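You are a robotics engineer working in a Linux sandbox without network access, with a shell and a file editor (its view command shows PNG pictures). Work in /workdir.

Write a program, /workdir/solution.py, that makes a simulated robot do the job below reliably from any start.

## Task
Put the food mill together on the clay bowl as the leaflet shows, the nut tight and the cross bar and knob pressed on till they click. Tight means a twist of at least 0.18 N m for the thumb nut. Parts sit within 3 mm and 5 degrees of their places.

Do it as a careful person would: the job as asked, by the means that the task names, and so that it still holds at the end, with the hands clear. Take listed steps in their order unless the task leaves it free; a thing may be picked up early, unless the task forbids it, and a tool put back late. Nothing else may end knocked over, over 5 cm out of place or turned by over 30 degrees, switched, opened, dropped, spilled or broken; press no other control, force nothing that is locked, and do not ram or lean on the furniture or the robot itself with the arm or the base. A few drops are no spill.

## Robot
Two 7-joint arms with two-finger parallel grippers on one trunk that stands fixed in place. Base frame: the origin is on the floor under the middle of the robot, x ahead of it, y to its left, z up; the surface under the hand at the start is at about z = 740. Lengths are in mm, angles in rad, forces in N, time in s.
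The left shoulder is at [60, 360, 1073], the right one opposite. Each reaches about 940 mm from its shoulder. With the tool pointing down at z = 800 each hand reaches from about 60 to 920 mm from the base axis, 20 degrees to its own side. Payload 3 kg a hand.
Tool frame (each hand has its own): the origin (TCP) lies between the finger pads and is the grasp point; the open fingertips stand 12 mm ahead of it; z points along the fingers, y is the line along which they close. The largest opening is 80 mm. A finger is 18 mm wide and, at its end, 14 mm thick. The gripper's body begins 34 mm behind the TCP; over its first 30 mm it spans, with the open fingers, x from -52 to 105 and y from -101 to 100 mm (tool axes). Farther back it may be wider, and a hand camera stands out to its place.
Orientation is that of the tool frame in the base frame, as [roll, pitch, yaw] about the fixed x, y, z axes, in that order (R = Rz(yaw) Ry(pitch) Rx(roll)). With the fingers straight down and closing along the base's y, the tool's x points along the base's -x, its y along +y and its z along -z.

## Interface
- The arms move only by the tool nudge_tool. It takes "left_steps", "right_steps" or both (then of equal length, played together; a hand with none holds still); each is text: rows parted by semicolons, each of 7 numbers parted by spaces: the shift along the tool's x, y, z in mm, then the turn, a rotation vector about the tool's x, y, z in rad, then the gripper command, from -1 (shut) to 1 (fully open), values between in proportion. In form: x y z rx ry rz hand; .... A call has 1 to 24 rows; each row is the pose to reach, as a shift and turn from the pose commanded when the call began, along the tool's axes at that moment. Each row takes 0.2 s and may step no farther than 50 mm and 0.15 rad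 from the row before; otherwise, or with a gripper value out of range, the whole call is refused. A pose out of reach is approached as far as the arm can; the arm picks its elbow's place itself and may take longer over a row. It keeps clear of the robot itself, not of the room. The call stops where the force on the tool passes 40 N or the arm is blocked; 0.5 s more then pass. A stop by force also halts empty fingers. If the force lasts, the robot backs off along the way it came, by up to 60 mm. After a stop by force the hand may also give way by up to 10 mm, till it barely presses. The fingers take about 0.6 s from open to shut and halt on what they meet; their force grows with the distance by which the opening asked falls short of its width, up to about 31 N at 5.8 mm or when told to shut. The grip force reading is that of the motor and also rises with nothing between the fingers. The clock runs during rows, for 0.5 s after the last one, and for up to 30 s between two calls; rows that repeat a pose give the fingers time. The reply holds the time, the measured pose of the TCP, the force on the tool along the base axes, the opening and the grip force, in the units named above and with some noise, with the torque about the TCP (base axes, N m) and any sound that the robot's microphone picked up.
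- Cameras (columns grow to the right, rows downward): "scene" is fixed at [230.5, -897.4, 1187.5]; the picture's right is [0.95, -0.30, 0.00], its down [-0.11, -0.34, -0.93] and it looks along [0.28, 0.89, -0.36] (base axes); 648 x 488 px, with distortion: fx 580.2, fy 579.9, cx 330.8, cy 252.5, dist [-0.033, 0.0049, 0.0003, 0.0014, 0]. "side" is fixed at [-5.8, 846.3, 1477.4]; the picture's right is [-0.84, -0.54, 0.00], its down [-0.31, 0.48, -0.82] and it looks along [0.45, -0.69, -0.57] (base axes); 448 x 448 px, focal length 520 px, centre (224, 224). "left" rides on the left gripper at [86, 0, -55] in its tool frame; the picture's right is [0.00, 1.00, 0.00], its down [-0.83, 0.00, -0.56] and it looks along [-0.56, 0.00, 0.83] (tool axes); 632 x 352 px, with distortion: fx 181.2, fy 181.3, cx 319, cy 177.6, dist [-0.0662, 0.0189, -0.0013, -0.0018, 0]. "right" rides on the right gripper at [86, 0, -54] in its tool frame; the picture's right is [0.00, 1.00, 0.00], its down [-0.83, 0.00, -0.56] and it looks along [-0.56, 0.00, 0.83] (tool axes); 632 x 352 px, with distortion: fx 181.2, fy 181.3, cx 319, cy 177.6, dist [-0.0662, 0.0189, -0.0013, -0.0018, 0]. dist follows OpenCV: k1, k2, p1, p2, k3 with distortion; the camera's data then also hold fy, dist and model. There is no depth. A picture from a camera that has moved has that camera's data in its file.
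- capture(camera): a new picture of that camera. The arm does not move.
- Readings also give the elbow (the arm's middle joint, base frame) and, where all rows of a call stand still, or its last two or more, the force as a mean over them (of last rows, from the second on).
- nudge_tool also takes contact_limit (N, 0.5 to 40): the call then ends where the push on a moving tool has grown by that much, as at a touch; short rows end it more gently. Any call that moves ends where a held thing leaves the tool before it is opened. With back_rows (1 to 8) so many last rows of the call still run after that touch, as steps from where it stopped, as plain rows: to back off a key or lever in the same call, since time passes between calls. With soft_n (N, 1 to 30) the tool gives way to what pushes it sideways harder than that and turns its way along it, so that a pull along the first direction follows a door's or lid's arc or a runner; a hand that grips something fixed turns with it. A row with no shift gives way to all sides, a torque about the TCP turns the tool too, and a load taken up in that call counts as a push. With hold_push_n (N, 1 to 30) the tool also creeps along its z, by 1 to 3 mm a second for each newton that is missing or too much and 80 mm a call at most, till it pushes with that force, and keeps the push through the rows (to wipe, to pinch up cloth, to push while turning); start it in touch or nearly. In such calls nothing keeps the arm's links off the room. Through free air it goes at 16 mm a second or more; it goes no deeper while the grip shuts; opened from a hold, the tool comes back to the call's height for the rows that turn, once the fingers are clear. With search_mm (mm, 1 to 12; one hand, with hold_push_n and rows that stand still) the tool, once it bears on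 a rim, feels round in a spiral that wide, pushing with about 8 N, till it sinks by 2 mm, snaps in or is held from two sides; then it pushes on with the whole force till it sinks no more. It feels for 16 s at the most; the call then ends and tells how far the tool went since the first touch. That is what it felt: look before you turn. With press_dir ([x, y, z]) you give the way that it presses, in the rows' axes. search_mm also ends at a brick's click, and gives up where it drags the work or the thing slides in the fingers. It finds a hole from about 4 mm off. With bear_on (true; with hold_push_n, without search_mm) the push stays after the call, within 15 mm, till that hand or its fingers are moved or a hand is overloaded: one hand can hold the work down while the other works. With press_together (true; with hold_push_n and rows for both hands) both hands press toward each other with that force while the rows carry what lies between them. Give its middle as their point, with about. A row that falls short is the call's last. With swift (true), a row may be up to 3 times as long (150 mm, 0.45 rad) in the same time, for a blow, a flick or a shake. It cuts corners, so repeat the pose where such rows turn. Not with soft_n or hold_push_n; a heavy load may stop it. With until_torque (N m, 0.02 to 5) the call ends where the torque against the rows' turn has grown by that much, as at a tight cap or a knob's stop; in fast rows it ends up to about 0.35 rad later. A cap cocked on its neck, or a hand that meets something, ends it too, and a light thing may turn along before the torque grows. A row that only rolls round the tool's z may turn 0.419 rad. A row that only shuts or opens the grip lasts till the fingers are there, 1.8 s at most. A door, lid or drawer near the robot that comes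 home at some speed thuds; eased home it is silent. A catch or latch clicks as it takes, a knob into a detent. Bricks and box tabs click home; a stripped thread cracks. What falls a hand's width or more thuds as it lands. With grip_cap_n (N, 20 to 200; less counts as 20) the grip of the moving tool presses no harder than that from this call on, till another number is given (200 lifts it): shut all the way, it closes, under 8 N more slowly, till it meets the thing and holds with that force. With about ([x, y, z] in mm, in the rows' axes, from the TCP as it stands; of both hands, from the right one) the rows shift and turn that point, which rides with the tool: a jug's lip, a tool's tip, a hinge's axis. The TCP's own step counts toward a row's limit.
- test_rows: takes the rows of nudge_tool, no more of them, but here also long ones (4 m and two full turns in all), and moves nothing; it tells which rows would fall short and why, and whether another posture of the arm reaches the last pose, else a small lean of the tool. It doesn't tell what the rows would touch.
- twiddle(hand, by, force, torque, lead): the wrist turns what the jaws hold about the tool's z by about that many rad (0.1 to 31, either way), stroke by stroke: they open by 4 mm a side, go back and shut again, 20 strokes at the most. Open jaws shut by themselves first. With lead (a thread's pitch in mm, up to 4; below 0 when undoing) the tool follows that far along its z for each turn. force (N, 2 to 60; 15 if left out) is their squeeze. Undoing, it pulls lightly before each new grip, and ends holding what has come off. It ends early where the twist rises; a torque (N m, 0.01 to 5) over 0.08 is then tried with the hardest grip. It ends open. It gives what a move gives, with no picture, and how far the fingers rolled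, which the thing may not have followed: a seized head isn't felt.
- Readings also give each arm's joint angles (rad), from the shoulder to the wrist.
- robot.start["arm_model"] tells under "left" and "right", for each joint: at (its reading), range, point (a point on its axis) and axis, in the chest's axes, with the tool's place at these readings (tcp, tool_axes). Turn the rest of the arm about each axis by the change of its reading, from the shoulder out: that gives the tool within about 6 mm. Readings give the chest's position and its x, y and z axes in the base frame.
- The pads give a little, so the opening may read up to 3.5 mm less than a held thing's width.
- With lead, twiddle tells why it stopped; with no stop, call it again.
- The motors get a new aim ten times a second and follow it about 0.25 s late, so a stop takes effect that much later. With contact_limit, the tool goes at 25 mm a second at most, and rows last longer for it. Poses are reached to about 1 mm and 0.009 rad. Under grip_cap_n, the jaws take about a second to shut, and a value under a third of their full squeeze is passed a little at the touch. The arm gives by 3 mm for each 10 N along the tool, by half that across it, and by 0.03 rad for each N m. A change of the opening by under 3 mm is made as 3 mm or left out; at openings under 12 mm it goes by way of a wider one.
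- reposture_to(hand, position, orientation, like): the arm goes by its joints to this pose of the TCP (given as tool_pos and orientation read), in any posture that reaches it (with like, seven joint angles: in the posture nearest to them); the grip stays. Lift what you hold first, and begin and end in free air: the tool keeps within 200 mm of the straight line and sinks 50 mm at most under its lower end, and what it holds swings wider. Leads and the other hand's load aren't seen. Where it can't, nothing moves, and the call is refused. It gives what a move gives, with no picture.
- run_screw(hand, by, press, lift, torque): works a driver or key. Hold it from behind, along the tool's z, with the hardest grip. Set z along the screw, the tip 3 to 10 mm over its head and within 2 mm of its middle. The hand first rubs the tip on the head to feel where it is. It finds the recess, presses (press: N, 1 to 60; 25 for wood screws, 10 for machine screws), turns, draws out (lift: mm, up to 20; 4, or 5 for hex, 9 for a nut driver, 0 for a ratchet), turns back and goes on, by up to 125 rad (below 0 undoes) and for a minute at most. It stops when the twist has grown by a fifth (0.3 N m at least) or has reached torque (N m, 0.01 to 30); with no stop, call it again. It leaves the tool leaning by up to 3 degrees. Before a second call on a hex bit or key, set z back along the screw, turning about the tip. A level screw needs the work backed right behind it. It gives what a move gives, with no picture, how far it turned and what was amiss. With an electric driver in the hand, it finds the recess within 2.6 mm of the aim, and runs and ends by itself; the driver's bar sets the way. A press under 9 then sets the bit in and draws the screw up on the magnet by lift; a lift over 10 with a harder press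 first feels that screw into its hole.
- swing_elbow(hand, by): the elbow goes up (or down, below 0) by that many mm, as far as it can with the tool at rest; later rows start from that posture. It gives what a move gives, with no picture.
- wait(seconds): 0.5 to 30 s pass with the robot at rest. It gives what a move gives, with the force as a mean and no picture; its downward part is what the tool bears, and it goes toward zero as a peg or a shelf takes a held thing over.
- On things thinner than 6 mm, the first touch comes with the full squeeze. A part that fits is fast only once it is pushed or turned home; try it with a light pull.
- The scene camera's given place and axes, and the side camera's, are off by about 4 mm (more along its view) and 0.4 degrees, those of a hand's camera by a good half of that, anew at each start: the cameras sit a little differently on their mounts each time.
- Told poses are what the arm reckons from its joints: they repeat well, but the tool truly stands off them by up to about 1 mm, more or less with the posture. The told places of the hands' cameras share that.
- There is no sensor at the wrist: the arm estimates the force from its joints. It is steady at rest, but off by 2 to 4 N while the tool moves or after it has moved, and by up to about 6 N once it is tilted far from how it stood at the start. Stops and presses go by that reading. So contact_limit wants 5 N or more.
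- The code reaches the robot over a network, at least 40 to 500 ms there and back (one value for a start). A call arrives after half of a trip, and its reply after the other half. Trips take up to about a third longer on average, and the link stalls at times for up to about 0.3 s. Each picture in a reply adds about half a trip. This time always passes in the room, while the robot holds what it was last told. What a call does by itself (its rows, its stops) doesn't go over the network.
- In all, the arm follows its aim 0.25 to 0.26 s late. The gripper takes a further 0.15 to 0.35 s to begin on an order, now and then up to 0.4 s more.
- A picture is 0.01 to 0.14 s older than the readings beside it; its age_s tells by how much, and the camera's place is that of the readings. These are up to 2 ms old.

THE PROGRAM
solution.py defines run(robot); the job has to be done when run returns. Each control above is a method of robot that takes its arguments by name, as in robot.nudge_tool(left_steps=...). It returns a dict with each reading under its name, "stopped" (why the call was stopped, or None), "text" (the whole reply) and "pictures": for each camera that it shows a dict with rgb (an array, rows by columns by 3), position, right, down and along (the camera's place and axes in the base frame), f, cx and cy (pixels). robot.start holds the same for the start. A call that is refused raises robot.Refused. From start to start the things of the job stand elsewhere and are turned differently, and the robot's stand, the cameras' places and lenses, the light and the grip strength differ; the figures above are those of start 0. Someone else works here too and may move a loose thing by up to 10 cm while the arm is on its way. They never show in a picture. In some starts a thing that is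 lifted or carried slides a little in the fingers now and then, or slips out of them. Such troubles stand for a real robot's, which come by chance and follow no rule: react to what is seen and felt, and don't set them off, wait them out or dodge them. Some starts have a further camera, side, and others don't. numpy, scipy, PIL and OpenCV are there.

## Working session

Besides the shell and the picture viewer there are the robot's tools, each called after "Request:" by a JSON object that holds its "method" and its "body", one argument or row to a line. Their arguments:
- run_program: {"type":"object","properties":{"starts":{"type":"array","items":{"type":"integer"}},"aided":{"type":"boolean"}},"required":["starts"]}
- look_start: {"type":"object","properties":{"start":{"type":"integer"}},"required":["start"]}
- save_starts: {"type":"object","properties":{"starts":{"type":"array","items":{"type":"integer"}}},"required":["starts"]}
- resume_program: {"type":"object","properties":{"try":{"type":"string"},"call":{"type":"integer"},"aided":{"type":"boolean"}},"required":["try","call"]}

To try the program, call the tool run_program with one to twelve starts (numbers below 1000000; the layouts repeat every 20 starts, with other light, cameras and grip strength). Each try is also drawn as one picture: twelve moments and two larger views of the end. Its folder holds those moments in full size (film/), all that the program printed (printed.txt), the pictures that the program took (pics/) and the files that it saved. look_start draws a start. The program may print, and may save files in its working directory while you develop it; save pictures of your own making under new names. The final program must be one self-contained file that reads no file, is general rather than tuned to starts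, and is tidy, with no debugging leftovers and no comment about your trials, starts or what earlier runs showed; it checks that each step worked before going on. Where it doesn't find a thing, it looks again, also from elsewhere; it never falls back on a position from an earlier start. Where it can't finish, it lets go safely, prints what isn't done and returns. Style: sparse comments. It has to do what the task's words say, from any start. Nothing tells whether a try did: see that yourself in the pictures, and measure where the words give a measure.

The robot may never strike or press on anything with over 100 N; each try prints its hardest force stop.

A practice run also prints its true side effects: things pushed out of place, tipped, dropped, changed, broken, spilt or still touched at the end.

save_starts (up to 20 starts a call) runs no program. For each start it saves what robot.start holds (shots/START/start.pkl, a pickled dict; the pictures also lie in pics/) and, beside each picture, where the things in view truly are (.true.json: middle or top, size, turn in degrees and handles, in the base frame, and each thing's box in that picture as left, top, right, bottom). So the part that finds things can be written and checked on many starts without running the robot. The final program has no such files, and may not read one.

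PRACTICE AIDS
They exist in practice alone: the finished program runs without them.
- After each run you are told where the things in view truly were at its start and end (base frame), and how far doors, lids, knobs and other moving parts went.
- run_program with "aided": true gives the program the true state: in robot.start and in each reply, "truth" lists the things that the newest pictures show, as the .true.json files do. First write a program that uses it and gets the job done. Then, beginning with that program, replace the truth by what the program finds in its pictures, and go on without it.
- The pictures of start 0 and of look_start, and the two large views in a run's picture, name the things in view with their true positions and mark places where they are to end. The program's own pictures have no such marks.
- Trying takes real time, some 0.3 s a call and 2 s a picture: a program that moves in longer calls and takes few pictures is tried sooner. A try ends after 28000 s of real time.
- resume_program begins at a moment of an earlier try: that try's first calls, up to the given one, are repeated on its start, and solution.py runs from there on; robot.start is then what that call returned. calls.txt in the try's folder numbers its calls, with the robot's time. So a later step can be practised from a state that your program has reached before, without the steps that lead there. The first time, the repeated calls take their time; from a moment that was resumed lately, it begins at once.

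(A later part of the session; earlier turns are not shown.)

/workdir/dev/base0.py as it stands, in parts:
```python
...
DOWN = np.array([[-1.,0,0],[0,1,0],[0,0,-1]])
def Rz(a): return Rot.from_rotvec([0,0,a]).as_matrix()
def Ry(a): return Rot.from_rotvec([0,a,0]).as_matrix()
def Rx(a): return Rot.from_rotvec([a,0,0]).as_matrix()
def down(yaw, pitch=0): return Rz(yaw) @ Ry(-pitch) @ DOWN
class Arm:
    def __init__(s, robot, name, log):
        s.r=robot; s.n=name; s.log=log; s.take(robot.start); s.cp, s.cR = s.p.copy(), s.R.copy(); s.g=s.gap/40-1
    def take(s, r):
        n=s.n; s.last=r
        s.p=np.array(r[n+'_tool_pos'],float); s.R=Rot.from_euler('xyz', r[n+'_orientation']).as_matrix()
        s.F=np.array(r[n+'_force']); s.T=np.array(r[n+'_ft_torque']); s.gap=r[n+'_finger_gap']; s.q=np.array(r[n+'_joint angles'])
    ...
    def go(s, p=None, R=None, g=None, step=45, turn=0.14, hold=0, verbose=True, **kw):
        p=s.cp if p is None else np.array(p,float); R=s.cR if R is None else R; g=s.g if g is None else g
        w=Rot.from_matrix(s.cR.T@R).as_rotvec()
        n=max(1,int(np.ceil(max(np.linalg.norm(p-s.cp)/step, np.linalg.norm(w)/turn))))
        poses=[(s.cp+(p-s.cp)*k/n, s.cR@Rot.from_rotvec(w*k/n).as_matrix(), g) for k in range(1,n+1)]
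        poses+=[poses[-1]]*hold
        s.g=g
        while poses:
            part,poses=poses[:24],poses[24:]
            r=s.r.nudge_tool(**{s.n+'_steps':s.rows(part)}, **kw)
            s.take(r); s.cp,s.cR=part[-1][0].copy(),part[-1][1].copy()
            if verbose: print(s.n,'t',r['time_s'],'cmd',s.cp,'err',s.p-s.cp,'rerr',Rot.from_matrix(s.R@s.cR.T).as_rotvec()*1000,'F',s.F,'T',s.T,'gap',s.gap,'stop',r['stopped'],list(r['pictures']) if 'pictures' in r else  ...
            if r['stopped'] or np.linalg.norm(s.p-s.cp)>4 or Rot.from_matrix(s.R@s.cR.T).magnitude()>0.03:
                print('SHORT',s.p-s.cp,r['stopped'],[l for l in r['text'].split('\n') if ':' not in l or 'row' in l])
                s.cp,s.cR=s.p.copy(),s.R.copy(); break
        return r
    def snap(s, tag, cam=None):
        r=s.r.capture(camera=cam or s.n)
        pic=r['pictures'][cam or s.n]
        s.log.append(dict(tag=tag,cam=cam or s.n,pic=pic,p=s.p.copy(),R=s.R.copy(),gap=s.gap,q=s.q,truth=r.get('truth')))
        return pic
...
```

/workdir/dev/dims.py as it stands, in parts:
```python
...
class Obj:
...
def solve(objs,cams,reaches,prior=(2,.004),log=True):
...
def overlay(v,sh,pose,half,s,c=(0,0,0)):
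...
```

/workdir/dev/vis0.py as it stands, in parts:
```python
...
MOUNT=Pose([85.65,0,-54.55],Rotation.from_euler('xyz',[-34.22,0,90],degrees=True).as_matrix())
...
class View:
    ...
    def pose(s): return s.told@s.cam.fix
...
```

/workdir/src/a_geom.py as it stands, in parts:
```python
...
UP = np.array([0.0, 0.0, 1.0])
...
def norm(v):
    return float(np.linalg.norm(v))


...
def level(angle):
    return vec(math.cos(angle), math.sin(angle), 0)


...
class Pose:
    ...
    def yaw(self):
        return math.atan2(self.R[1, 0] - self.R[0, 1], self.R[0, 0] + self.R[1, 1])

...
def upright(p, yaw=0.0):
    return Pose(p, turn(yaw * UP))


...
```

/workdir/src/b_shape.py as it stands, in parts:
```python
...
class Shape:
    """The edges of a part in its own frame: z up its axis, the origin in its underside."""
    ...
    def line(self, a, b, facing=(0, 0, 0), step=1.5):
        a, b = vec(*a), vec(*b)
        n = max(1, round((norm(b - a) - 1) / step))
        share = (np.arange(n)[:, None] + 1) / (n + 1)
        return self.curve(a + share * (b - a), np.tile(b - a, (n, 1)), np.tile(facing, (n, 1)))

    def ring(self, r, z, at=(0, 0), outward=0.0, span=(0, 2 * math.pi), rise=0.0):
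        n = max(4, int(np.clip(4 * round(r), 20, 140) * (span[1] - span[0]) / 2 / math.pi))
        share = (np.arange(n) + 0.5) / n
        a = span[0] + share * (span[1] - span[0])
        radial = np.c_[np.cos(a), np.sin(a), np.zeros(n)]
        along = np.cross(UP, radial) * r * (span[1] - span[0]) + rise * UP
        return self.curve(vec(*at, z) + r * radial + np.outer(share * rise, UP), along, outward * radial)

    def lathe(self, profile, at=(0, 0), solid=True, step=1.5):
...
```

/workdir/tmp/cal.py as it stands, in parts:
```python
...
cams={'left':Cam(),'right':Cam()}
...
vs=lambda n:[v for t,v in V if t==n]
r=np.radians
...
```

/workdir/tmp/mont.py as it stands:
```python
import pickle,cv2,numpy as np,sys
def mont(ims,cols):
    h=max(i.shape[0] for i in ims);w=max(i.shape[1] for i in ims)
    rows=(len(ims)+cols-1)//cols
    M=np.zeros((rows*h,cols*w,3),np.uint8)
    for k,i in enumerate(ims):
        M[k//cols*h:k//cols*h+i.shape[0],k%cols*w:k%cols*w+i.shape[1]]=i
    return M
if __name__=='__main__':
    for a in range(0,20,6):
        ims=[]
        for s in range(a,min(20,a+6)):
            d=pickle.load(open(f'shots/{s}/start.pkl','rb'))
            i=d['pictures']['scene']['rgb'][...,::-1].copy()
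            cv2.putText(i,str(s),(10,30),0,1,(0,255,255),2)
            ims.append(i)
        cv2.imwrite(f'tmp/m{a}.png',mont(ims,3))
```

View /workdir/tmp/a.png

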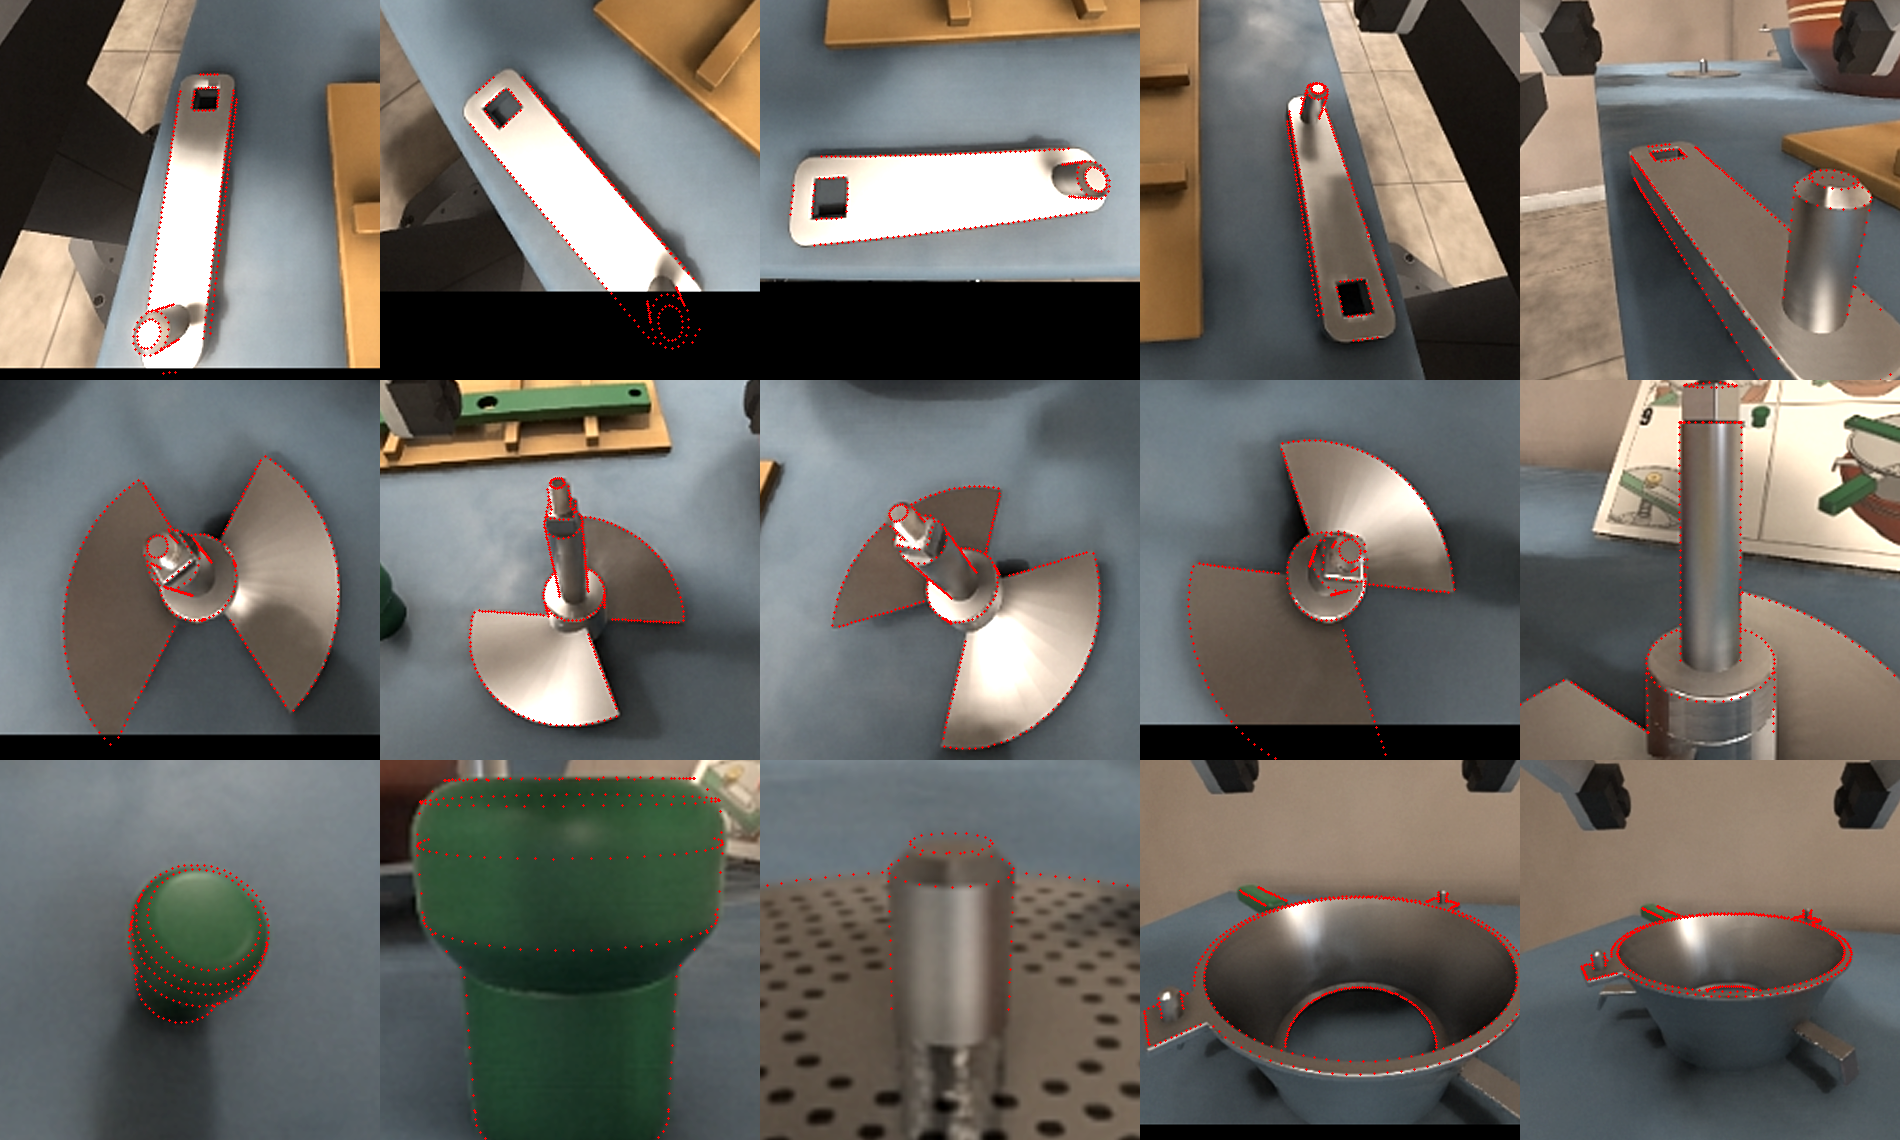

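```bash
cd /workdir
cat > tmp/cal2.py <<'E'
exec(open('tmp/cal.py').read().split("O={")[0])
F=pickle.load(open('tmp/fix11.pkl','rb'))
for n,c in cams.items(): c.fix=Pose(*F[n])
def wall(ra=59,rb=83,lx=103,lz=30,lw=6):
    s=Shape().lathe([(ra,10),(rb,64)],solid=False)
    return s
def legs(lx=101,lz=30,lw=6.5,tx=105,tz=16,a=.524):
    s=Shape()
    for b in (np.pi/2,-a,np.pi+a):
        u=level(b);w=level(b+np.pi/2)
        for k in (-1,1):
            s.line(u*75+k*w*lw+lz*UP,u*96+k*w*lw+lz*UP)
        s.line(u*lx+w*5+lz*UP,u*lx-w*5+lz*UP).line(u*tx+w*5+tz*UP,u*tx-w*5+tz*UP)
    s.lathe([(59,10),(83,64),(86,69)]); s.bands=s.bands[:0]
    return s
def bowl(r=95,z=78.5,ri=89,zi=79,sa=92.5,sz=67,sb=91,sz2=62):
    return Shape().ring(r,z).ring(ri,zi)
def spring(r=9.7,ri=7.5,z=34,zb=1): return Shape().ring(r,z).ring(ri,z).lathe([(r,1),(r,34)]).ring(r,zb)
H=upright([647.64,377.71,740],r(144.46))
O={'wall':Obj(wall,H,vs('mill hopper')[14:],[],['ra','rb']),'legs':Obj(legs,H,vs('mill hopper')[14:],[],['lx','lz','lw','tx','tz','a']),
'bowl':Obj(bowl,upright([509.5,86.5,740]),vs('clay bowl'),[0,1],['r','z','ri','zi']),
'spring':Obj(spring,upright([456,-378,740]),vs('mill spring'),[0,1],['r','ri','z','zb']),
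'hop':Obj(hopper,H,vs('mill hopper'),[],[]),'bar':Obj(bar,upright([436.65,-152.03,755],r(-87.15)),vs('cross bar'),[],[]),
'crank':Obj(crank,upright([269.61,-51.99,740],r(-86.64)),vs('crank arm'),[],[])}
O['hop'].d.update({'ro': 86.51, 'ri': 82.4, 'zr': 69.38, 'rl': 47.94, 'zl': 2.68, 'ex': 103.25,'hw':10})
O['crank'].d.update({'t': 7.48, 'sq': 4.81, 'px': 67.81, 'pr': 3.96, 'w0': 10.62, 'w1': 7.9, 'e0': -10.93, 'e1': 78.13, 'pz': 24.55, 'tr': 2.53})
solve(O,cams,[6,5,4,4,3,3,2,2,2])
ims=[]
for n,idx,half,c in (('legs',[0,2],130,(0,0,40)),('bowl',[2,5],150,(0,0,60))):
    o=O[n]
    for i in idx: ims.append(overlay(o.views[i],o.f(**o.d),o.pose,half,230/half,c))
cv2.imwrite('tmp/a.png',mont(ims,4))
E
time python3 tmp/cal2.py
```

```text
left [0.54 1.66 3.44] [-1.7   0.46  3.53]
right [-0.9  -1.69 -0.67] [-2.16  4.07  2.11]
wall [647.64 377.71 740.  ] 144.46 res 0.24 {'ra': 59.32, 'rb': 82.44}
legs [647.64 377.71 740.  ] 144.46 res 0.25 {'lx': 101.08, 'lz': 31.87, 'lw': 7.16, 'tx': 104.07, 'tz': 16.87, 'a': 0.52}
bowl [509.4   86.52 740.  ] 0.0 res 0.24 {'r': 95.11, 'z': 79.34, 'ri': 89.11, 'zi': 79.54}
spring [ 456.12 -377.44  740.  ] 0.0 res 0.51 {'r': 9.07, 'ri': 7.97, 'z': 33.69, 'zb': 1.81}
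hop [647.64 377.71 740.  ] 144.46 res 0.25 {}
bar [ 436.65 -152.03  755.  ] -87.15 res 0.29 {}
crank [269.61 -51.99 740.  ] -86.64 res 0.22 {}
real	0m2.401s
user	0m1.977s
sys	0m0.509s
```

View /workdir/tmp/a.png

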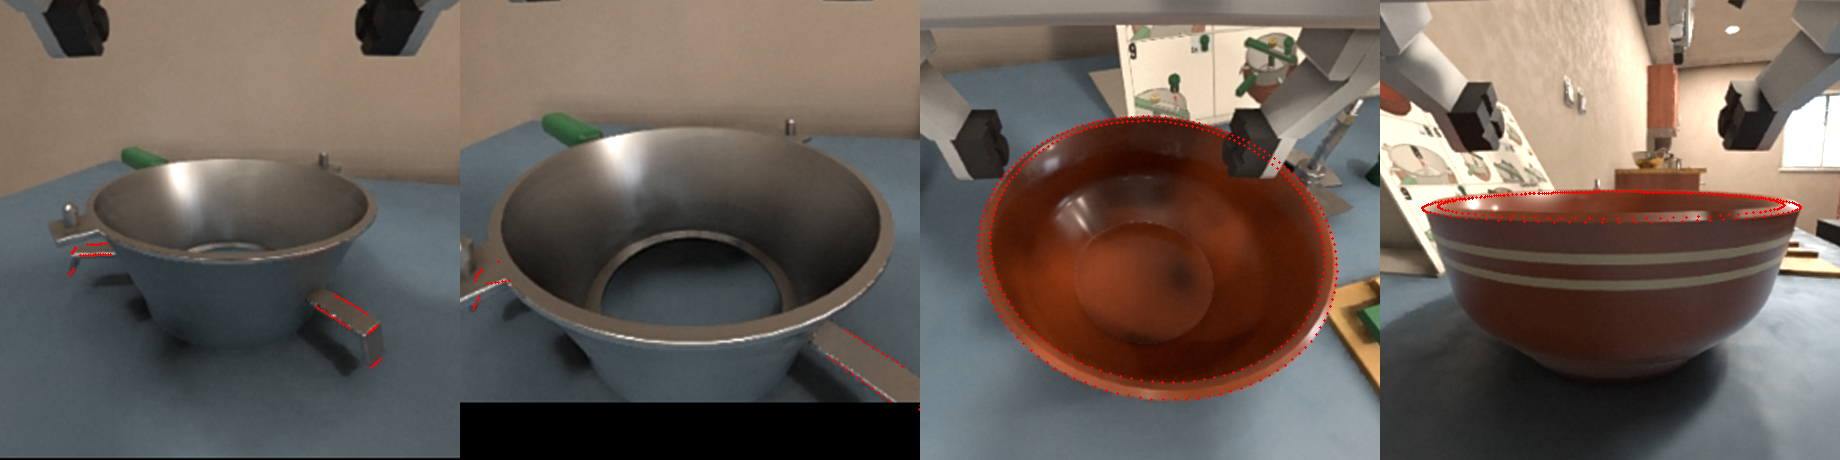

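```bash
cd /workdir
python3 - <<'E'
s=open('/workdir/dev/base0.py').read()
s=s.replace("def down(yaw, pitch=0): return Rz(yaw) @ Ry(-pitch) @ DOWN","def down(yaw, pitch=0, roll=0): return Rz(yaw) @ Ry(-pitch) @ Rx(roll) @ DOWN\ndef lv(a): return np.array([np.cos(a),np.sin(a),0])\nUP=np.array([0,0,1.])\ndef G(w): return w/40-1\nrad=np.radians\ndef extra(r): return [l for l in r['text'].split('\\n') if not l.startswith(('left_','right_','chest','time_s','left joints','right joints'))]")
s=s.replace("""list(r['pictures']) if 'pictures' in r else None)""","""'gf',r[s.n+'_grasp_force'],extra(r))""").replace("'cmd',s.cp,'err'","'at',s.p,'err'")
s=s.replace("""                print('SHORT',s.p-s.cp,r['stopped'],[l for l in r['text'].split('\\n') if ':' not in l or 'row' in l])
""","""                if not verbose: print('SHORT',s.p-s.cp,r['stopped'],extra(r))
""")
s=s.replace("if r['stopped'] or np","if r['stopped'] or 'hold_push_n' in kw or 'soft_n' in kw or np")
s+='''
    def q_(s,*a,**k): return s.go(*a,verbose=False,**k)
    def trim(s,p):
        p=np.array(p,float)
        s.q_(p,step=15,hold=1)
        for i in range(2):
            e=p-s.p
            if np.linalg.norm(e)<0.25: break
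            s.q_(s.cp+e,hold=1)
    def show(s,r,tag=''):
        s.take(r); print(tag,s.n,'t',r['time_s'],s.p,'yaw %.1f'%np.degrees(np.arctan2(-s.R[1,0],-s.R[0,0])),'F',s.F,'T',s.T,'gap',s.gap,r['stopped'],extra(r))
    def sync(s): s.cp,s.cR=s.p.copy(),s.R.copy()
    def truth(s,*names):
        r=s.r.capture(camera='scene'); r2=s.r.capture(camera='side')
        T={t['name']:t for t in r.get('truth',[])+r2.get('truth',[])}
        for n in names:
            if n in T: print('   TRUE',n,T[n]['centre'],T[n]['yaw'],T[n]['tilt'],T[n]['foot_top_z'])
'''
open('/workdir/dev/base0.py','w').write(s)
E
cat > dev/e4.py <<'E'
def run(robot):
    log=[]
    L=Arm(robot,'left',log); R=Arm(robot,'right',log)
    B=np.array([509.4,86.5,740])
    try:
        H=np.array([647.6,377.7,740]); hy=rad(144.5)
        az=np.pi; Rm=down(az+np.pi/2,0,rad(23.2)); p=H+78.2*lv(az)+57*UP
        R.q_([450,-400,1050])
        L.q_(p-Rm[:,2]*120,Rm,G(40)); L.trim(p-Rm[:,2]*40); L.snap('pre'); L.trim(p); L.show(robot.wait(seconds=1))
        L.go(g=-1,hold=3); L.snap('grip')
        L.go(p+100*UP,step=20); L.show(robot.wait(seconds=1)); L.snap('lift'); L.truth('mill hopper')
        d=rad(125.5); Rm=Rz(d)@Rm; az+=d
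        p=B+78.2*lv(az)+(57+51)*UP
        L.go(p+50*UP,Rm,step=25,turn=.1); L.trim(p+22*UP); L.snap('over'); L.truth('mill hopper')
        L.go(p-6*UP,step=4,contact_limit=6); L.show(robot.wait(seconds=1))
        L.go(g=G(40),hold=3); L.go(L.cp-Rm[:,2]*60); L.truth('mill hopper','clay bowl')
        S=np.array([402.5,306.1,740])
        L.q_(S+200*UP,down(0)); L.trim(S+50*UP); L.trim(S+25*UP); L.go(g=-1,hold=3); L.go(S+200*UP); L.show(robot.wait(seconds=1));L.snap('sieve'); L.truth('sieve disc')
        L.go(B+200*UP,down(0.78)); L.trim(B+130*UP); L.snap('sieve'); L.go(B+70*UP,step=4,contact_limit=6); L.show(robot.wait(seconds=1)); L.truth('sieve disc','mill hopper'); L.snap('sieve')
        L.go(g=G(30),hold=3); L.go(B+200*UP); L.truth('sieve disc','mill hopper'); L.snap('done')
    finally:
        pickle.dump(log,open('log.pkl','wb'))
E
cat dev/base0.py dev/e4.py > solution.py
```

```text
(no output)
```

Request:
{"method": "run_program", "body": {
  "starts": [11],
  "aided": true
}}

```text
start 11: the program ran to its end; ended at 93 s after 57 calls; force stops 0; side effects: none; picture: runs/007_start11/film.png
truly, at the start (base frame, mm): clay bowl middle [509.0, 87.0, 781.0], turned -96.0 degrees; mill hopper middle [672.0, 412.0, 780.0], turned 144.0 degrees; sieve disc middle [402.0, 306.0, 750.0], turned 14.0 degrees; mill paddle middle [578.0, -96.0, 786.0], turned -96.0 degrees; mill spring middle [456.0, -378.0, 757.0], turned 62.0 degrees; crank arm middle [272.0, -86.0, 753.0], turned -87.0 degrees; cross bar middle [437.0, -152.0, 759.0], turned -87.0 degrees; thumb nut middle [363.0, -416.0, 747.0], turned -45.0 degrees; crank knob middle [573.0, -192.0, 759.0], turned -104.0 degrees; wide drying board middle [398.0, -174.0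, 748.0], turned -87.0 degrees; instruction leaflet middle [806.0, -145.0, 873.0], turned -83.0 degrees
truly, at the end (base frame, mm): clay bowl middle [509.0, 86.0, 781.0], turned -96.0 degrees; mill hopper middle [468.0, 85.0, 832.0], turned -90.0 degrees; sieve disc middle [510.0, 86.0, 805.0], turned 58.0 degrees; mill paddle middle [578.0, -96.0, 786.0], turned -96.0 degrees; mill spring middle [456.0, -378.0, 757.0], turned 62.0 degrees; crank arm middle [272.0, -86.0, 753.0], turned -87.0 degrees; cross bar middle [437.0, -152.0, 759.0], turned -87.0 degrees; thumb nut middle [363.0, -416.0, 747.0], turned -45.0 degrees; crank knob middle [573.0, -192.0, 759.0], turned -104.0 degrees; wide drying board middle [398.0, -174.0, 748.0], turned -87.0 degrees; instruction leaflet middle [806.0, -145.0, 873.0], turned -83.0 degrees
nded pose now lies on the row's line, as far along as the tool got gf 34.0 ["stopped in row 7 (left hand): the force on the tool changed by as much as was asked; the commanded pose now lies on the row's line, as far along as the tool got"]
 left t 43.6 [555.   22.8 848.7] yaw 35.4 F [-1.   1.7 -0.9] T [-0.26 -0.36 -0.29] gap 3.8 None []
left t 45.8 at [554.4  23.  847.9] err [-0.9  0.2 -0.6] rerr [-1.65 -9.76  0.01] F [0.2 1.5 0.7] T [-0.11 -0.19 -0.06] gap 39.8 stop None gf 0.1 []
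left t 47.1 at [568.1   4.2 904.4] err [-0.93  0.64  0.75] rerr [-1.64 -9.76  2.01] F [ 0.   2.7 -0.3] T [-0.28 -0.1  -0.02] gap 39.8 stop None gf 0.0 []
   TRUE mill hopper [468.0, 85.0, 832.0] -90.0 0 [791.0, 872.0]
   TRUE clay bowl [509.0, 87.0, 781.0] -96.0 0 [740.0, 821.0]
left t 62.2 at [402.1 306.5 764.9] err [-0.8 -0.5 -2.7] rerr [ 0.59 -7.   -1.59] F [ 0.2  0.5 -0.3] T [ 0.01 -0.06 -0.29] gap 11.0 stop None gf 34.3 []
left t 65.0 at [401.4 306.5 937.4] err [-1.1  0.4 -2.6] rerr [ 0.59 -7.   -1.59] F [-0.1  0.8  0.8] T [-0.07  0.01 -0.18] gap 10.8 stop None gf 33.8 []
 left t 67.0 [401.3 306.3 937.3] yaw -0.1 F [-0.1  0.7  0.6] T [-0.09 -0.03 -0.17] gap 10.8 None []
   TRUE sieve disc [402.0, 306.0, 923.0] 14.0 0 [912.0, 933.0]
left t 72.1 at [508.3  86.8 939.5] err [-1.1  0.3 -0.5] rerr [-1.86 -8.9   5.57] F [-0.8  1.9 -1.4] T [-0.1  -0.13 -0.12] gap 10.8 stop None gf 33.9 []
left t 81.7 at [508.9  86.5 827.3] err [-0.5  0.  17.3] rerr [ 0.98 -6.08  5.58] F [0.6 0.6 1.5] T [-0.06 -0.06 -0.23] gap 10.8 stop stopped in row 13 (left hand): the force on the tool changed by as much as was asked; the commanded pose now lies on the row's line, as far along as the tool got gf 34.0 ["stopped in row 13 (left hand): the force on the tool changed by as much as was asked; the commanded pose now lies on the row's line, as far along as the tool got"]
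 left t 83.7 [508.9  86.4 827.3] yaw 44.9 F [-0.1  1.   1.8] T [-0.09 -0.06 -0.17] gap 10.8 None []
   TRUE sieve disc [509.0, 87.0, 813.0] 59.0 0 [802.0, 824.0]
   TRUE mill hopper [468.0, 85.0, 832.0] -90.0 0 [791.0, 872.0]
left t 88.2 at [508.9  86.4 827.3] err [ 0.  -0.1  0. ] rerr [-0. -0. -2.] F [0.1 0.2 1.1] T [-0.13 -0.13 -0.19] gap 29.8 stop None gf 0.1 []
left t 90.5 at [509.4  86.3 939.7] err [ 0.  -0.2 -0.3] rerr [-4.24 -1.41 -2.02] F [-0.7  2.1 -0.7] T [-0.15  0.   -0.03] gap 29.8 stop None gf 0.0 []
   TRUE sieve disc [510.0, 86.0, 805.0] 58.0 0 [794.0, 815.0]
   TRUE mill hopper [468.0, 85.0, 832.0] -90.0 0 [791.0, 872.0]
```

```bash
cd /workdir && head -14 runs/007_start11/printed.txt | cut -c1-200; cat > tmp/v.py <<'E'
import sys; sys.path.insert(0,'tmp')
from mont import *
L=pickle.load(open('runs/%s/log.pkl'%sys.argv[1],'rb'))
idx=[int(a) for a in sys.argv[2].split(',')] if len(sys.argv)>2 and sys.argv[2]!='all' else range(len(L))
zoom=len(sys.argv)>3
ims=[]
for i in idx:
    e=L[i]; im=e['pic']['rgb'][...,::-1]
    if im.shape[0]==352:
        im=im[::-1,::-1]
        im=cv2.resize(np.ascontiguousarray(im[60:240,193:433]),None,fx=2,fy=2,interpolation=cv2.INTER_CUBIC) if zoom else im[:,76:556]
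    im=np.clip(np.ascontiguousarray(im)*1.25,0,255).astype(np.uint8); cv2.putText(im,'%d %s'%(i,e['tag']),(5,20),0,.6,(0,255,255),1); ims.append(im)
cv2.imwrite('tmp/a.png',mont(ims,4))
E
python3 tmp/v.py 007_start11
```

```text
 left t 17.9 [569.5 378.4 796.3] yaw -90.0 F [-0.7  1.1  1.9] T [-0.07 -0.2  -0.13] gap 40.0 None []
left t 20.0 at [569.2 378.1 796.9] err [-0.1 -0.2  0.4] rerr [ 1.99 -5.68 -1.8 ] F [-0.1  0.8  1.6] T [-0.08 -0.27 -0.11] gap 4.0 stop None gf 34.9 []
left t 23.1 at [568.9 378.4 896.2] err [-0.5  0.7 -0.8] rerr [-0.    0.32  2.2 ] F [ 0.4  1.6 -3.3] T [-0.13  0.35 -0.12] gap 3.8 stop None gf 34.2 []
 left t 25.1 [568.9 378.3 896.5] yaw -89.9 F [-0.1  1.8 -3.3] T [-0.2   0.29 -0.15] gap 3.8 None []
   TRUE mill hopper [671.0, 413.0, 879.0] 145.0 1 [835.0, 922.0]
left t 32.7 at [555.6  23.1 897.4] err [ 0.79  0.26 -0.6 ] rerr [ 6.69 -9.97 -3.  ] F [-1.3  3.8 -1.5] T [-0.69 -0.46  0.03] gap 3.8 stop None gf 33.6 []
   TRUE mill hopper [468.0, 86.0, 852.0] -90.0 1 [809.0, 896.0]
left t 41.7 at [555.3  22.8 848.5] err [ 0.49 -0.04  6.5 ] rerr [ 2.54  7.94 -2.02] F [-0.1  2.  -0.4] T [-0.36 -0.32 -0.21] gap 3.8 stop stopped in row 7 (left hand): the force on the tool changed by
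 left t 43.6 [555.   22.8 848.7] yaw 35.4 F [-1.   1.7 -0.9] T [-0.26 -0.36 -0.29] gap 3.8 None []
left t 45.8 at [554.4  23.  847.9] err [-0.9  0.2 -0.6] rerr [-1.65 -9.76  0.01] F [0.2 1.5 0.7] T [-0.11 -0.19 -0.06] gap 39.8 stop None gf 0.1 []
left t 47.1 at [568.1   4.2 904.4] err [-0.93  0.64  0.75] rerr [-1.64 -9.76  2.01] F [ 0.   2.7 -0.3] T [-0.28 -0.1  -0.02] gap 39.8 stop None gf 0.0 []
   TRUE mill hopper [468.0, 85.0, 832.0] -90.0 0 [791.0, 872.0]
   TRUE clay bowl [509.0, 87.0, 781.0] -96.0 0 [740.0, 821.0]
left t 62.2 at [402.1 306.5 764.9] err [-0.8 -0.5 -2.7] rerr [ 0.59 -7.   -1.59] F [ 0.2  0.5 -0.3] T [ 0.01 -0.06 -0.29] gap 11.0 stop None gf 34.3 []
```

View /workdir/tmp/a.png

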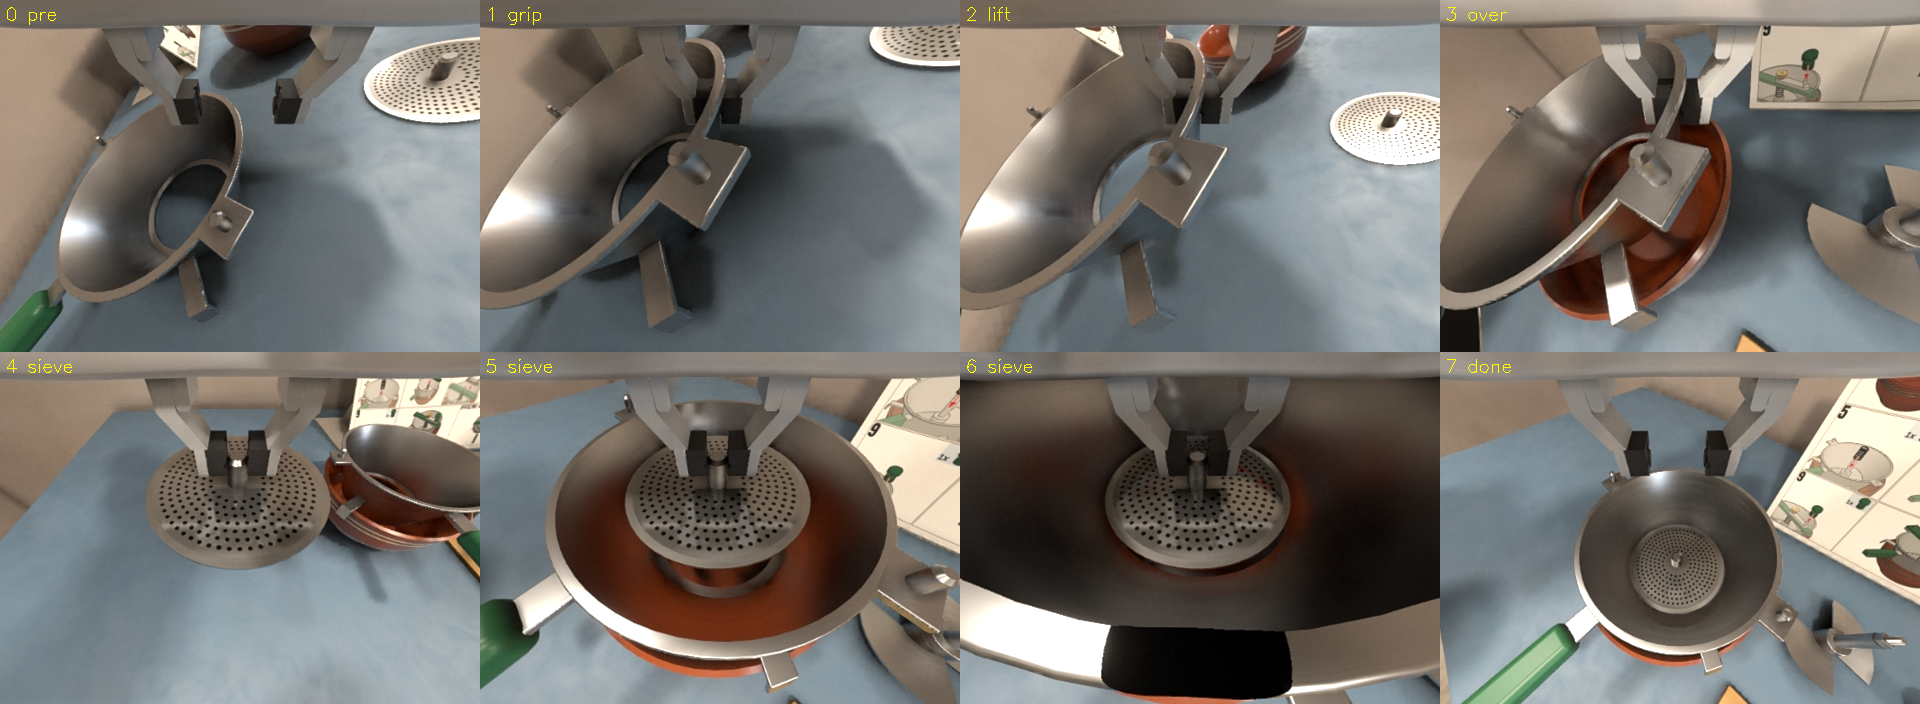

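```bash
cd /workdir
sed -i 's/s.take(robot.start); s.cp/s.take(robot.start if name+"_tool_pos" in robot.start else robot.wait(seconds=.5)); s.cp/' dev/base0.py
python3 - <<'E'
s=open('/workdir/dev/base0.py').read()
s=s.replace("'stop',r['stopped'],'gf'","'gf'").replace("return [l for l in r['text']","return [l[:330] for l in r['text']")
open('/workdir/dev/base0.py','w').write(s)
E
cat > dev/e5.py <<'E'
def run(robot):
    log=[]
    L=Arm(robot,'left',log); R=Arm(robot,'right',log)
    B=np.array([509.4,86.4,740])
    def pick(A,p,yaw,w,safe=980):
        A.q_([A.p[0],A.p[1],max(safe,A.p[2])]); A.q_([p[0],p[1],safe],down(yaw),G(w)); A.trim(p+30*UP); A.trim(p); A.go(g=-1,hold=3); A.q_([p[0],p[1],safe])
    try:
        L.q_([450,420,1000],down(0))
        P=np.array([577.3,-95.35,740]); pick(R,P+66*UP,0,40); R.snap('paddle')
        R.q_(B+240*UP,down(rad(6))); R.trim(B+(75+66+6)*UP); R.snap('paddle')
        R.go(B+(54+66-3)*UP,step=4,contact_limit=6); R.truth('mill paddle'); R.go(g=G(40),hold=3); R.q_(B+240*UP); R.truth('mill paddle','sieve disc'); R.snap('paddle')
        P=np.array([456.1,-377.5,740]); pick(R,P+33*UP,0,45); R.snap('spring')
        R.q_(B+240*UP); R.trim(B+(149+33+5)*UP); R.snap('spring')
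        R.go(B+(84+33+6)*UP,step=4,contact_limit=6); R.truth('mill spring'); R.go(g=G(40),hold=3); R.q_(B+240*UP); R.truth('mill paddle','mill spring'); R.snap('spring')
        P=np.array([436.65,-152.03,755]); pick(R,P+13*UP,rad(92.85),45); R.snap('bar')
        R.q_(B+240*UP,down(rad(90))); R.trim(B+(149+13+4)*UP); R.snap('bar')
        R.go(B+(120+13-3)*UP,step=3,contact_limit=6); R.truth('cross bar'); R.snap('bar')
        R.go(hold=6,hold_push_n=12); R.truth('cross bar')
        R.go(hold=6,hold_push_n=28); R.truth('cross bar','mill spring','mill paddle')
        R.go(g=G(40),hold=3); R.q_(B+240*UP); R.truth('cross bar'); R.snap('bar')
    finally:
        pickle.dump(log,open('log.pkl','wb'))
E
cat dev/base0.py dev/e5.py > solution.py
```

```text
(no output)
```

Request:
{"method": "resume_program", "body": {
  "try": "runs/007_start11",
  "call": 57,
  "aided": true
}}

```text
start 11: the program ran to its end; ended at 222 s after 80 calls; force stops 0; side effects: none; picture: runs/008_start11/film.png
truly, at the start (base frame, mm): clay bowl middle [509.0, 87.0, 781.0], turned -96.0 degrees; mill hopper middle [672.0, 412.0, 780.0], turned 144.0 degrees; sieve disc middle [402.0, 306.0, 750.0], turned 14.0 degrees; mill paddle middle [578.0, -96.0, 786.0], turned -96.0 degrees; mill spring middle [456.0, -378.0, 757.0], turned 62.0 degrees; crank arm middle [272.0, -86.0, 753.0], turned -87.0 degrees; cross bar middle [437.0, -152.0, 759.0], turned -87.0 degrees; thumb nut middle [363.0, -416.0, 747.0], turned -45.0 degrees; crank knob middle [573.0, -192.0, 759.0], turned -104.0 degrees; wide drying board middle [398.0, -174.0, 748.0], turned -87.0 degrees; instruction leaflet middle [806.0, -145.0, 873.0], turned -83.0 degrees
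truly, at the end (base frame, mm): clay bowl middle [509.0, 87.0, 781.0], turned -96.0 degrees; mill hopper middle [468.0, 86.0, 832.0], turned -90.0 degrees; sieve disc middle [510.0, 87.0, 805.0], turned 58.0 degrees; mill paddle middle [510.0, 86.0, 843.0], turned -91.0 degrees; mill spring middle [509.0, 86.0, 843.0], turned 62.0 degrees; crank arm middle [272.0, -86.0, 753.0], turned -87.0 degrees; cross bar middle [510.0, 86.0, 865.0], turned -90.0 degrees; thumb nut middle [363.0, -416.0, 747.0], turned -45.0 degrees; crank knob middle [573.0, -192.0, 759.0], turned -104.0 degrees; wide drying board middle [398.0, -174.0, 748.0], turned -87.0 degrees; instruction leaflet middle [806.0, -145.0, 873.0], turned -83.0 degrees
r [0.5 0.  6.1] rerr [-1.79  1.82  1.87] F [ 0.2 -0.4 -0.2] T [ 0.03  0.04 -0.13] gap 12.0 gf 34.4 ["stopped in row 8 (right hand): the force on the tool changed by as much as was asked; the commanded pose now lies on the row's line, as far along as the tool got"]
   TRUE mill paddle [510.0, 86.0, 843.0] -91.0 0 [797.0, 889.0]
right t 128.7 at [509.9  86.4 863.1] err [0. 0. 0.] rerr [0. 0. 0.] F [ 0.2 -0.3 -0.1] T [-0.01  0.04 -0.13] gap 39.8 gf 0.0 []
   TRUE mill paddle [510.0, 86.0, 843.0] -91.0 0 [797.0, 889.0]
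   TRUE sieve disc [510.0, 86.0, 805.0] 58.0 0 [794.0, 815.0]
right t 150.0 at [ 456.9 -377.5  772.3] err [-0.8  0.1 -0.7] rerr [ 1.59 -4.   -3.59] F [-0.9 -0.4  0.2] T [ 0.13 -0.15 -0.19] gap 19.4 gf 33.6 []
right t 165.7 at [509.2  86.1 862.8] err [-0.2 -0.3 -0.2] rerr [ 1.59 -4.   -3.59] F [-0.7 -0.1  1.1] T [ 0.09 -0.03 -0.14] gap 19.4 gf 34.3 []
   TRUE mill spring [509.0, 86.0, 848.0] 62.0 0 [831.0, 866.0]
right t 169.4 at [509.2  86.1 863. ] err [-0.2 -0.3  0. ] rerr [ 1.59 -4.   -3.59] F [-0.6  0.   1.3] T [ 0.08 -0.02 -0.15] gap 40.4 gf 0.1 []
   TRUE mill paddle [510.0, 86.0, 843.0] -91.0 0 [797.0, 889.0]
   TRUE mill spring [510.0, 86.0, 843.0] 62.0 0 [825.0, 860.0]
right t 191.3 at [ 437.  -151.9  768.7] err [-0.65  0.19  0.1 ] rerr [ 2.08 -1.49 -0.95] F [ 0.  -0.1  0.5] T [ 0.04 -0.03 -0.12] gap 23.6 gf 34.5 []
right t 205.2 at [509.   86.7 879. ] err [-0.4  0.3  9. ] rerr [-7.   -1.61  4.8 ] F [-0.9 -1.  -1.5] T [ 0.1  -0.15  0.02] gap 23.6 gf 34.3 ["stopped in row 11 (right hand): the force on the tool changed by as much as was asked; the commanded pose now lies on the row's line, as far along as the tool got"]
   TRUE cross bar [510.0, 86.0, 870.0] -89.0 2 [862.0, 878.0]
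right t 209.7 at [509.3  86.5 874.4] err [ 0.3 -0.2 -4.6] rerr [16.   -1.99 -8.  ] F [-3.4 -3.2 11.4] T [0.25 0.2  0.1 ] gap 23.6 gf 33.8 ['heard: snap']
   TRUE cross bar [510.0, 86.0, 865.0] -90.0 0 [861.0, 870.0]
right t 213.6 at [509.4  86.7 874.3] err [ 0.1  0.2 -0.1] rerr [-0.01 -3.    0.97] F [-8.  -8.3 27.2] T [0.15 0.25 0.1 ] gap 23.6 gf 33.7 []
   TRUE cross bar [510.0, 87.0, 865.0] -90.0 0 [861.0, 869.0]
   TRUE mill spring [509.0, 86.0, 843.0] 62.0 0 [825.0, 860.0]
   TRUE mill paddle [510.0, 87.0, 843.0] -91.0 0 [797.0, 889.0]
right t 218.0 at [509.7  86.4 874.3] err [ 0.3 -0.3  0. ] rerr [0. 0. 0.] F [-0.1 -0.8 -2. ] T [0.11 0.07 0.  ] gap 39.6 gf 0.1 []
SHORT [  0.1   0.  -15.1] None []
   TRUE cross bar [510.0, 86.0, 865.0] -90.0 0 [861.0, 869.0]
```

```bash
cd /workdir
tail -5 runs/008_start11/calls.txt; cat > dev/e6.py <<'E'
def run(robot):
    log=[]
    L=Arm(robot,'left',log); R=Arm(robot,'right',log); print(R.p)
    B=np.array([509.7,86.4,740])
    def pick(A,p,yaw,w,safe=980):
        A.q_([A.p[0],A.p[1],max(safe,A.p[2])]); A.q_([p[0],p[1],safe],down(yaw),G(w)); A.trim(p+30*UP); A.trim(p); A.go(g=-1,hold=3); A.q_([p[0],p[1],safe])
    try:
        cy=rad(-86.64); P=np.array([269.6,-52,740])+25*lv(cy); pick(R,P+13.5*UP,cy+np.pi,45); R.snap('crank')
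        T=B+25*lv(rad(-91))
        R.q_(T+240*UP,down(rad(89))); R.trim(T+(149+13.5+4)*UP); R.snap('crank')
        R.go(T+(131+13.5-3)*UP,step=3,contact_limit=6); R.truth('crank arm'); R.snap('crank')
        R.go(g=G(40),hold=3); R.q_(B+240*UP); R.truth('crank arm','mill paddle'); R.snap('crank')
        P=np.array([363.1,-415.2,740]); pick(R,P+14*UP,0,45); R.snap('nut')
        R.q_(B+240*UP,down(rad(90))); R.trim(B+(149+14+4)*UP); R.snap('nut')
        R.go(B+(138+14-3)*UP,step=3,contact_limit=6); R.truth('thumb nut'); R.snap('nut')
        R.go(R=down(rad(0)),turn=.3,hold_push_n=5); R.truth('thumb nut','crank arm')
        for i in range(3):
            R.show(robot.twiddle(hand='right',by=6.28,force=25,lead=1,torque=.25)); R.truth('thumb nut','crank arm','mill paddle'); R.snap('nut')
    finally:
        pickle.dump(log,open('log.pkl','wb'))
E
sed -i 's/w=Rot.from_matrix(s.cR.T@R).as_rotvec()\n        n=/XX/' dev/base0.py; cat dev/base0.py dev/e6.py > solution.py
```

```text
133 218.0 s nudge_tool
134 219.7 s nudge_tool
135 220.2 s capture
136 220.9 s capture
137 221.6 s capture
```

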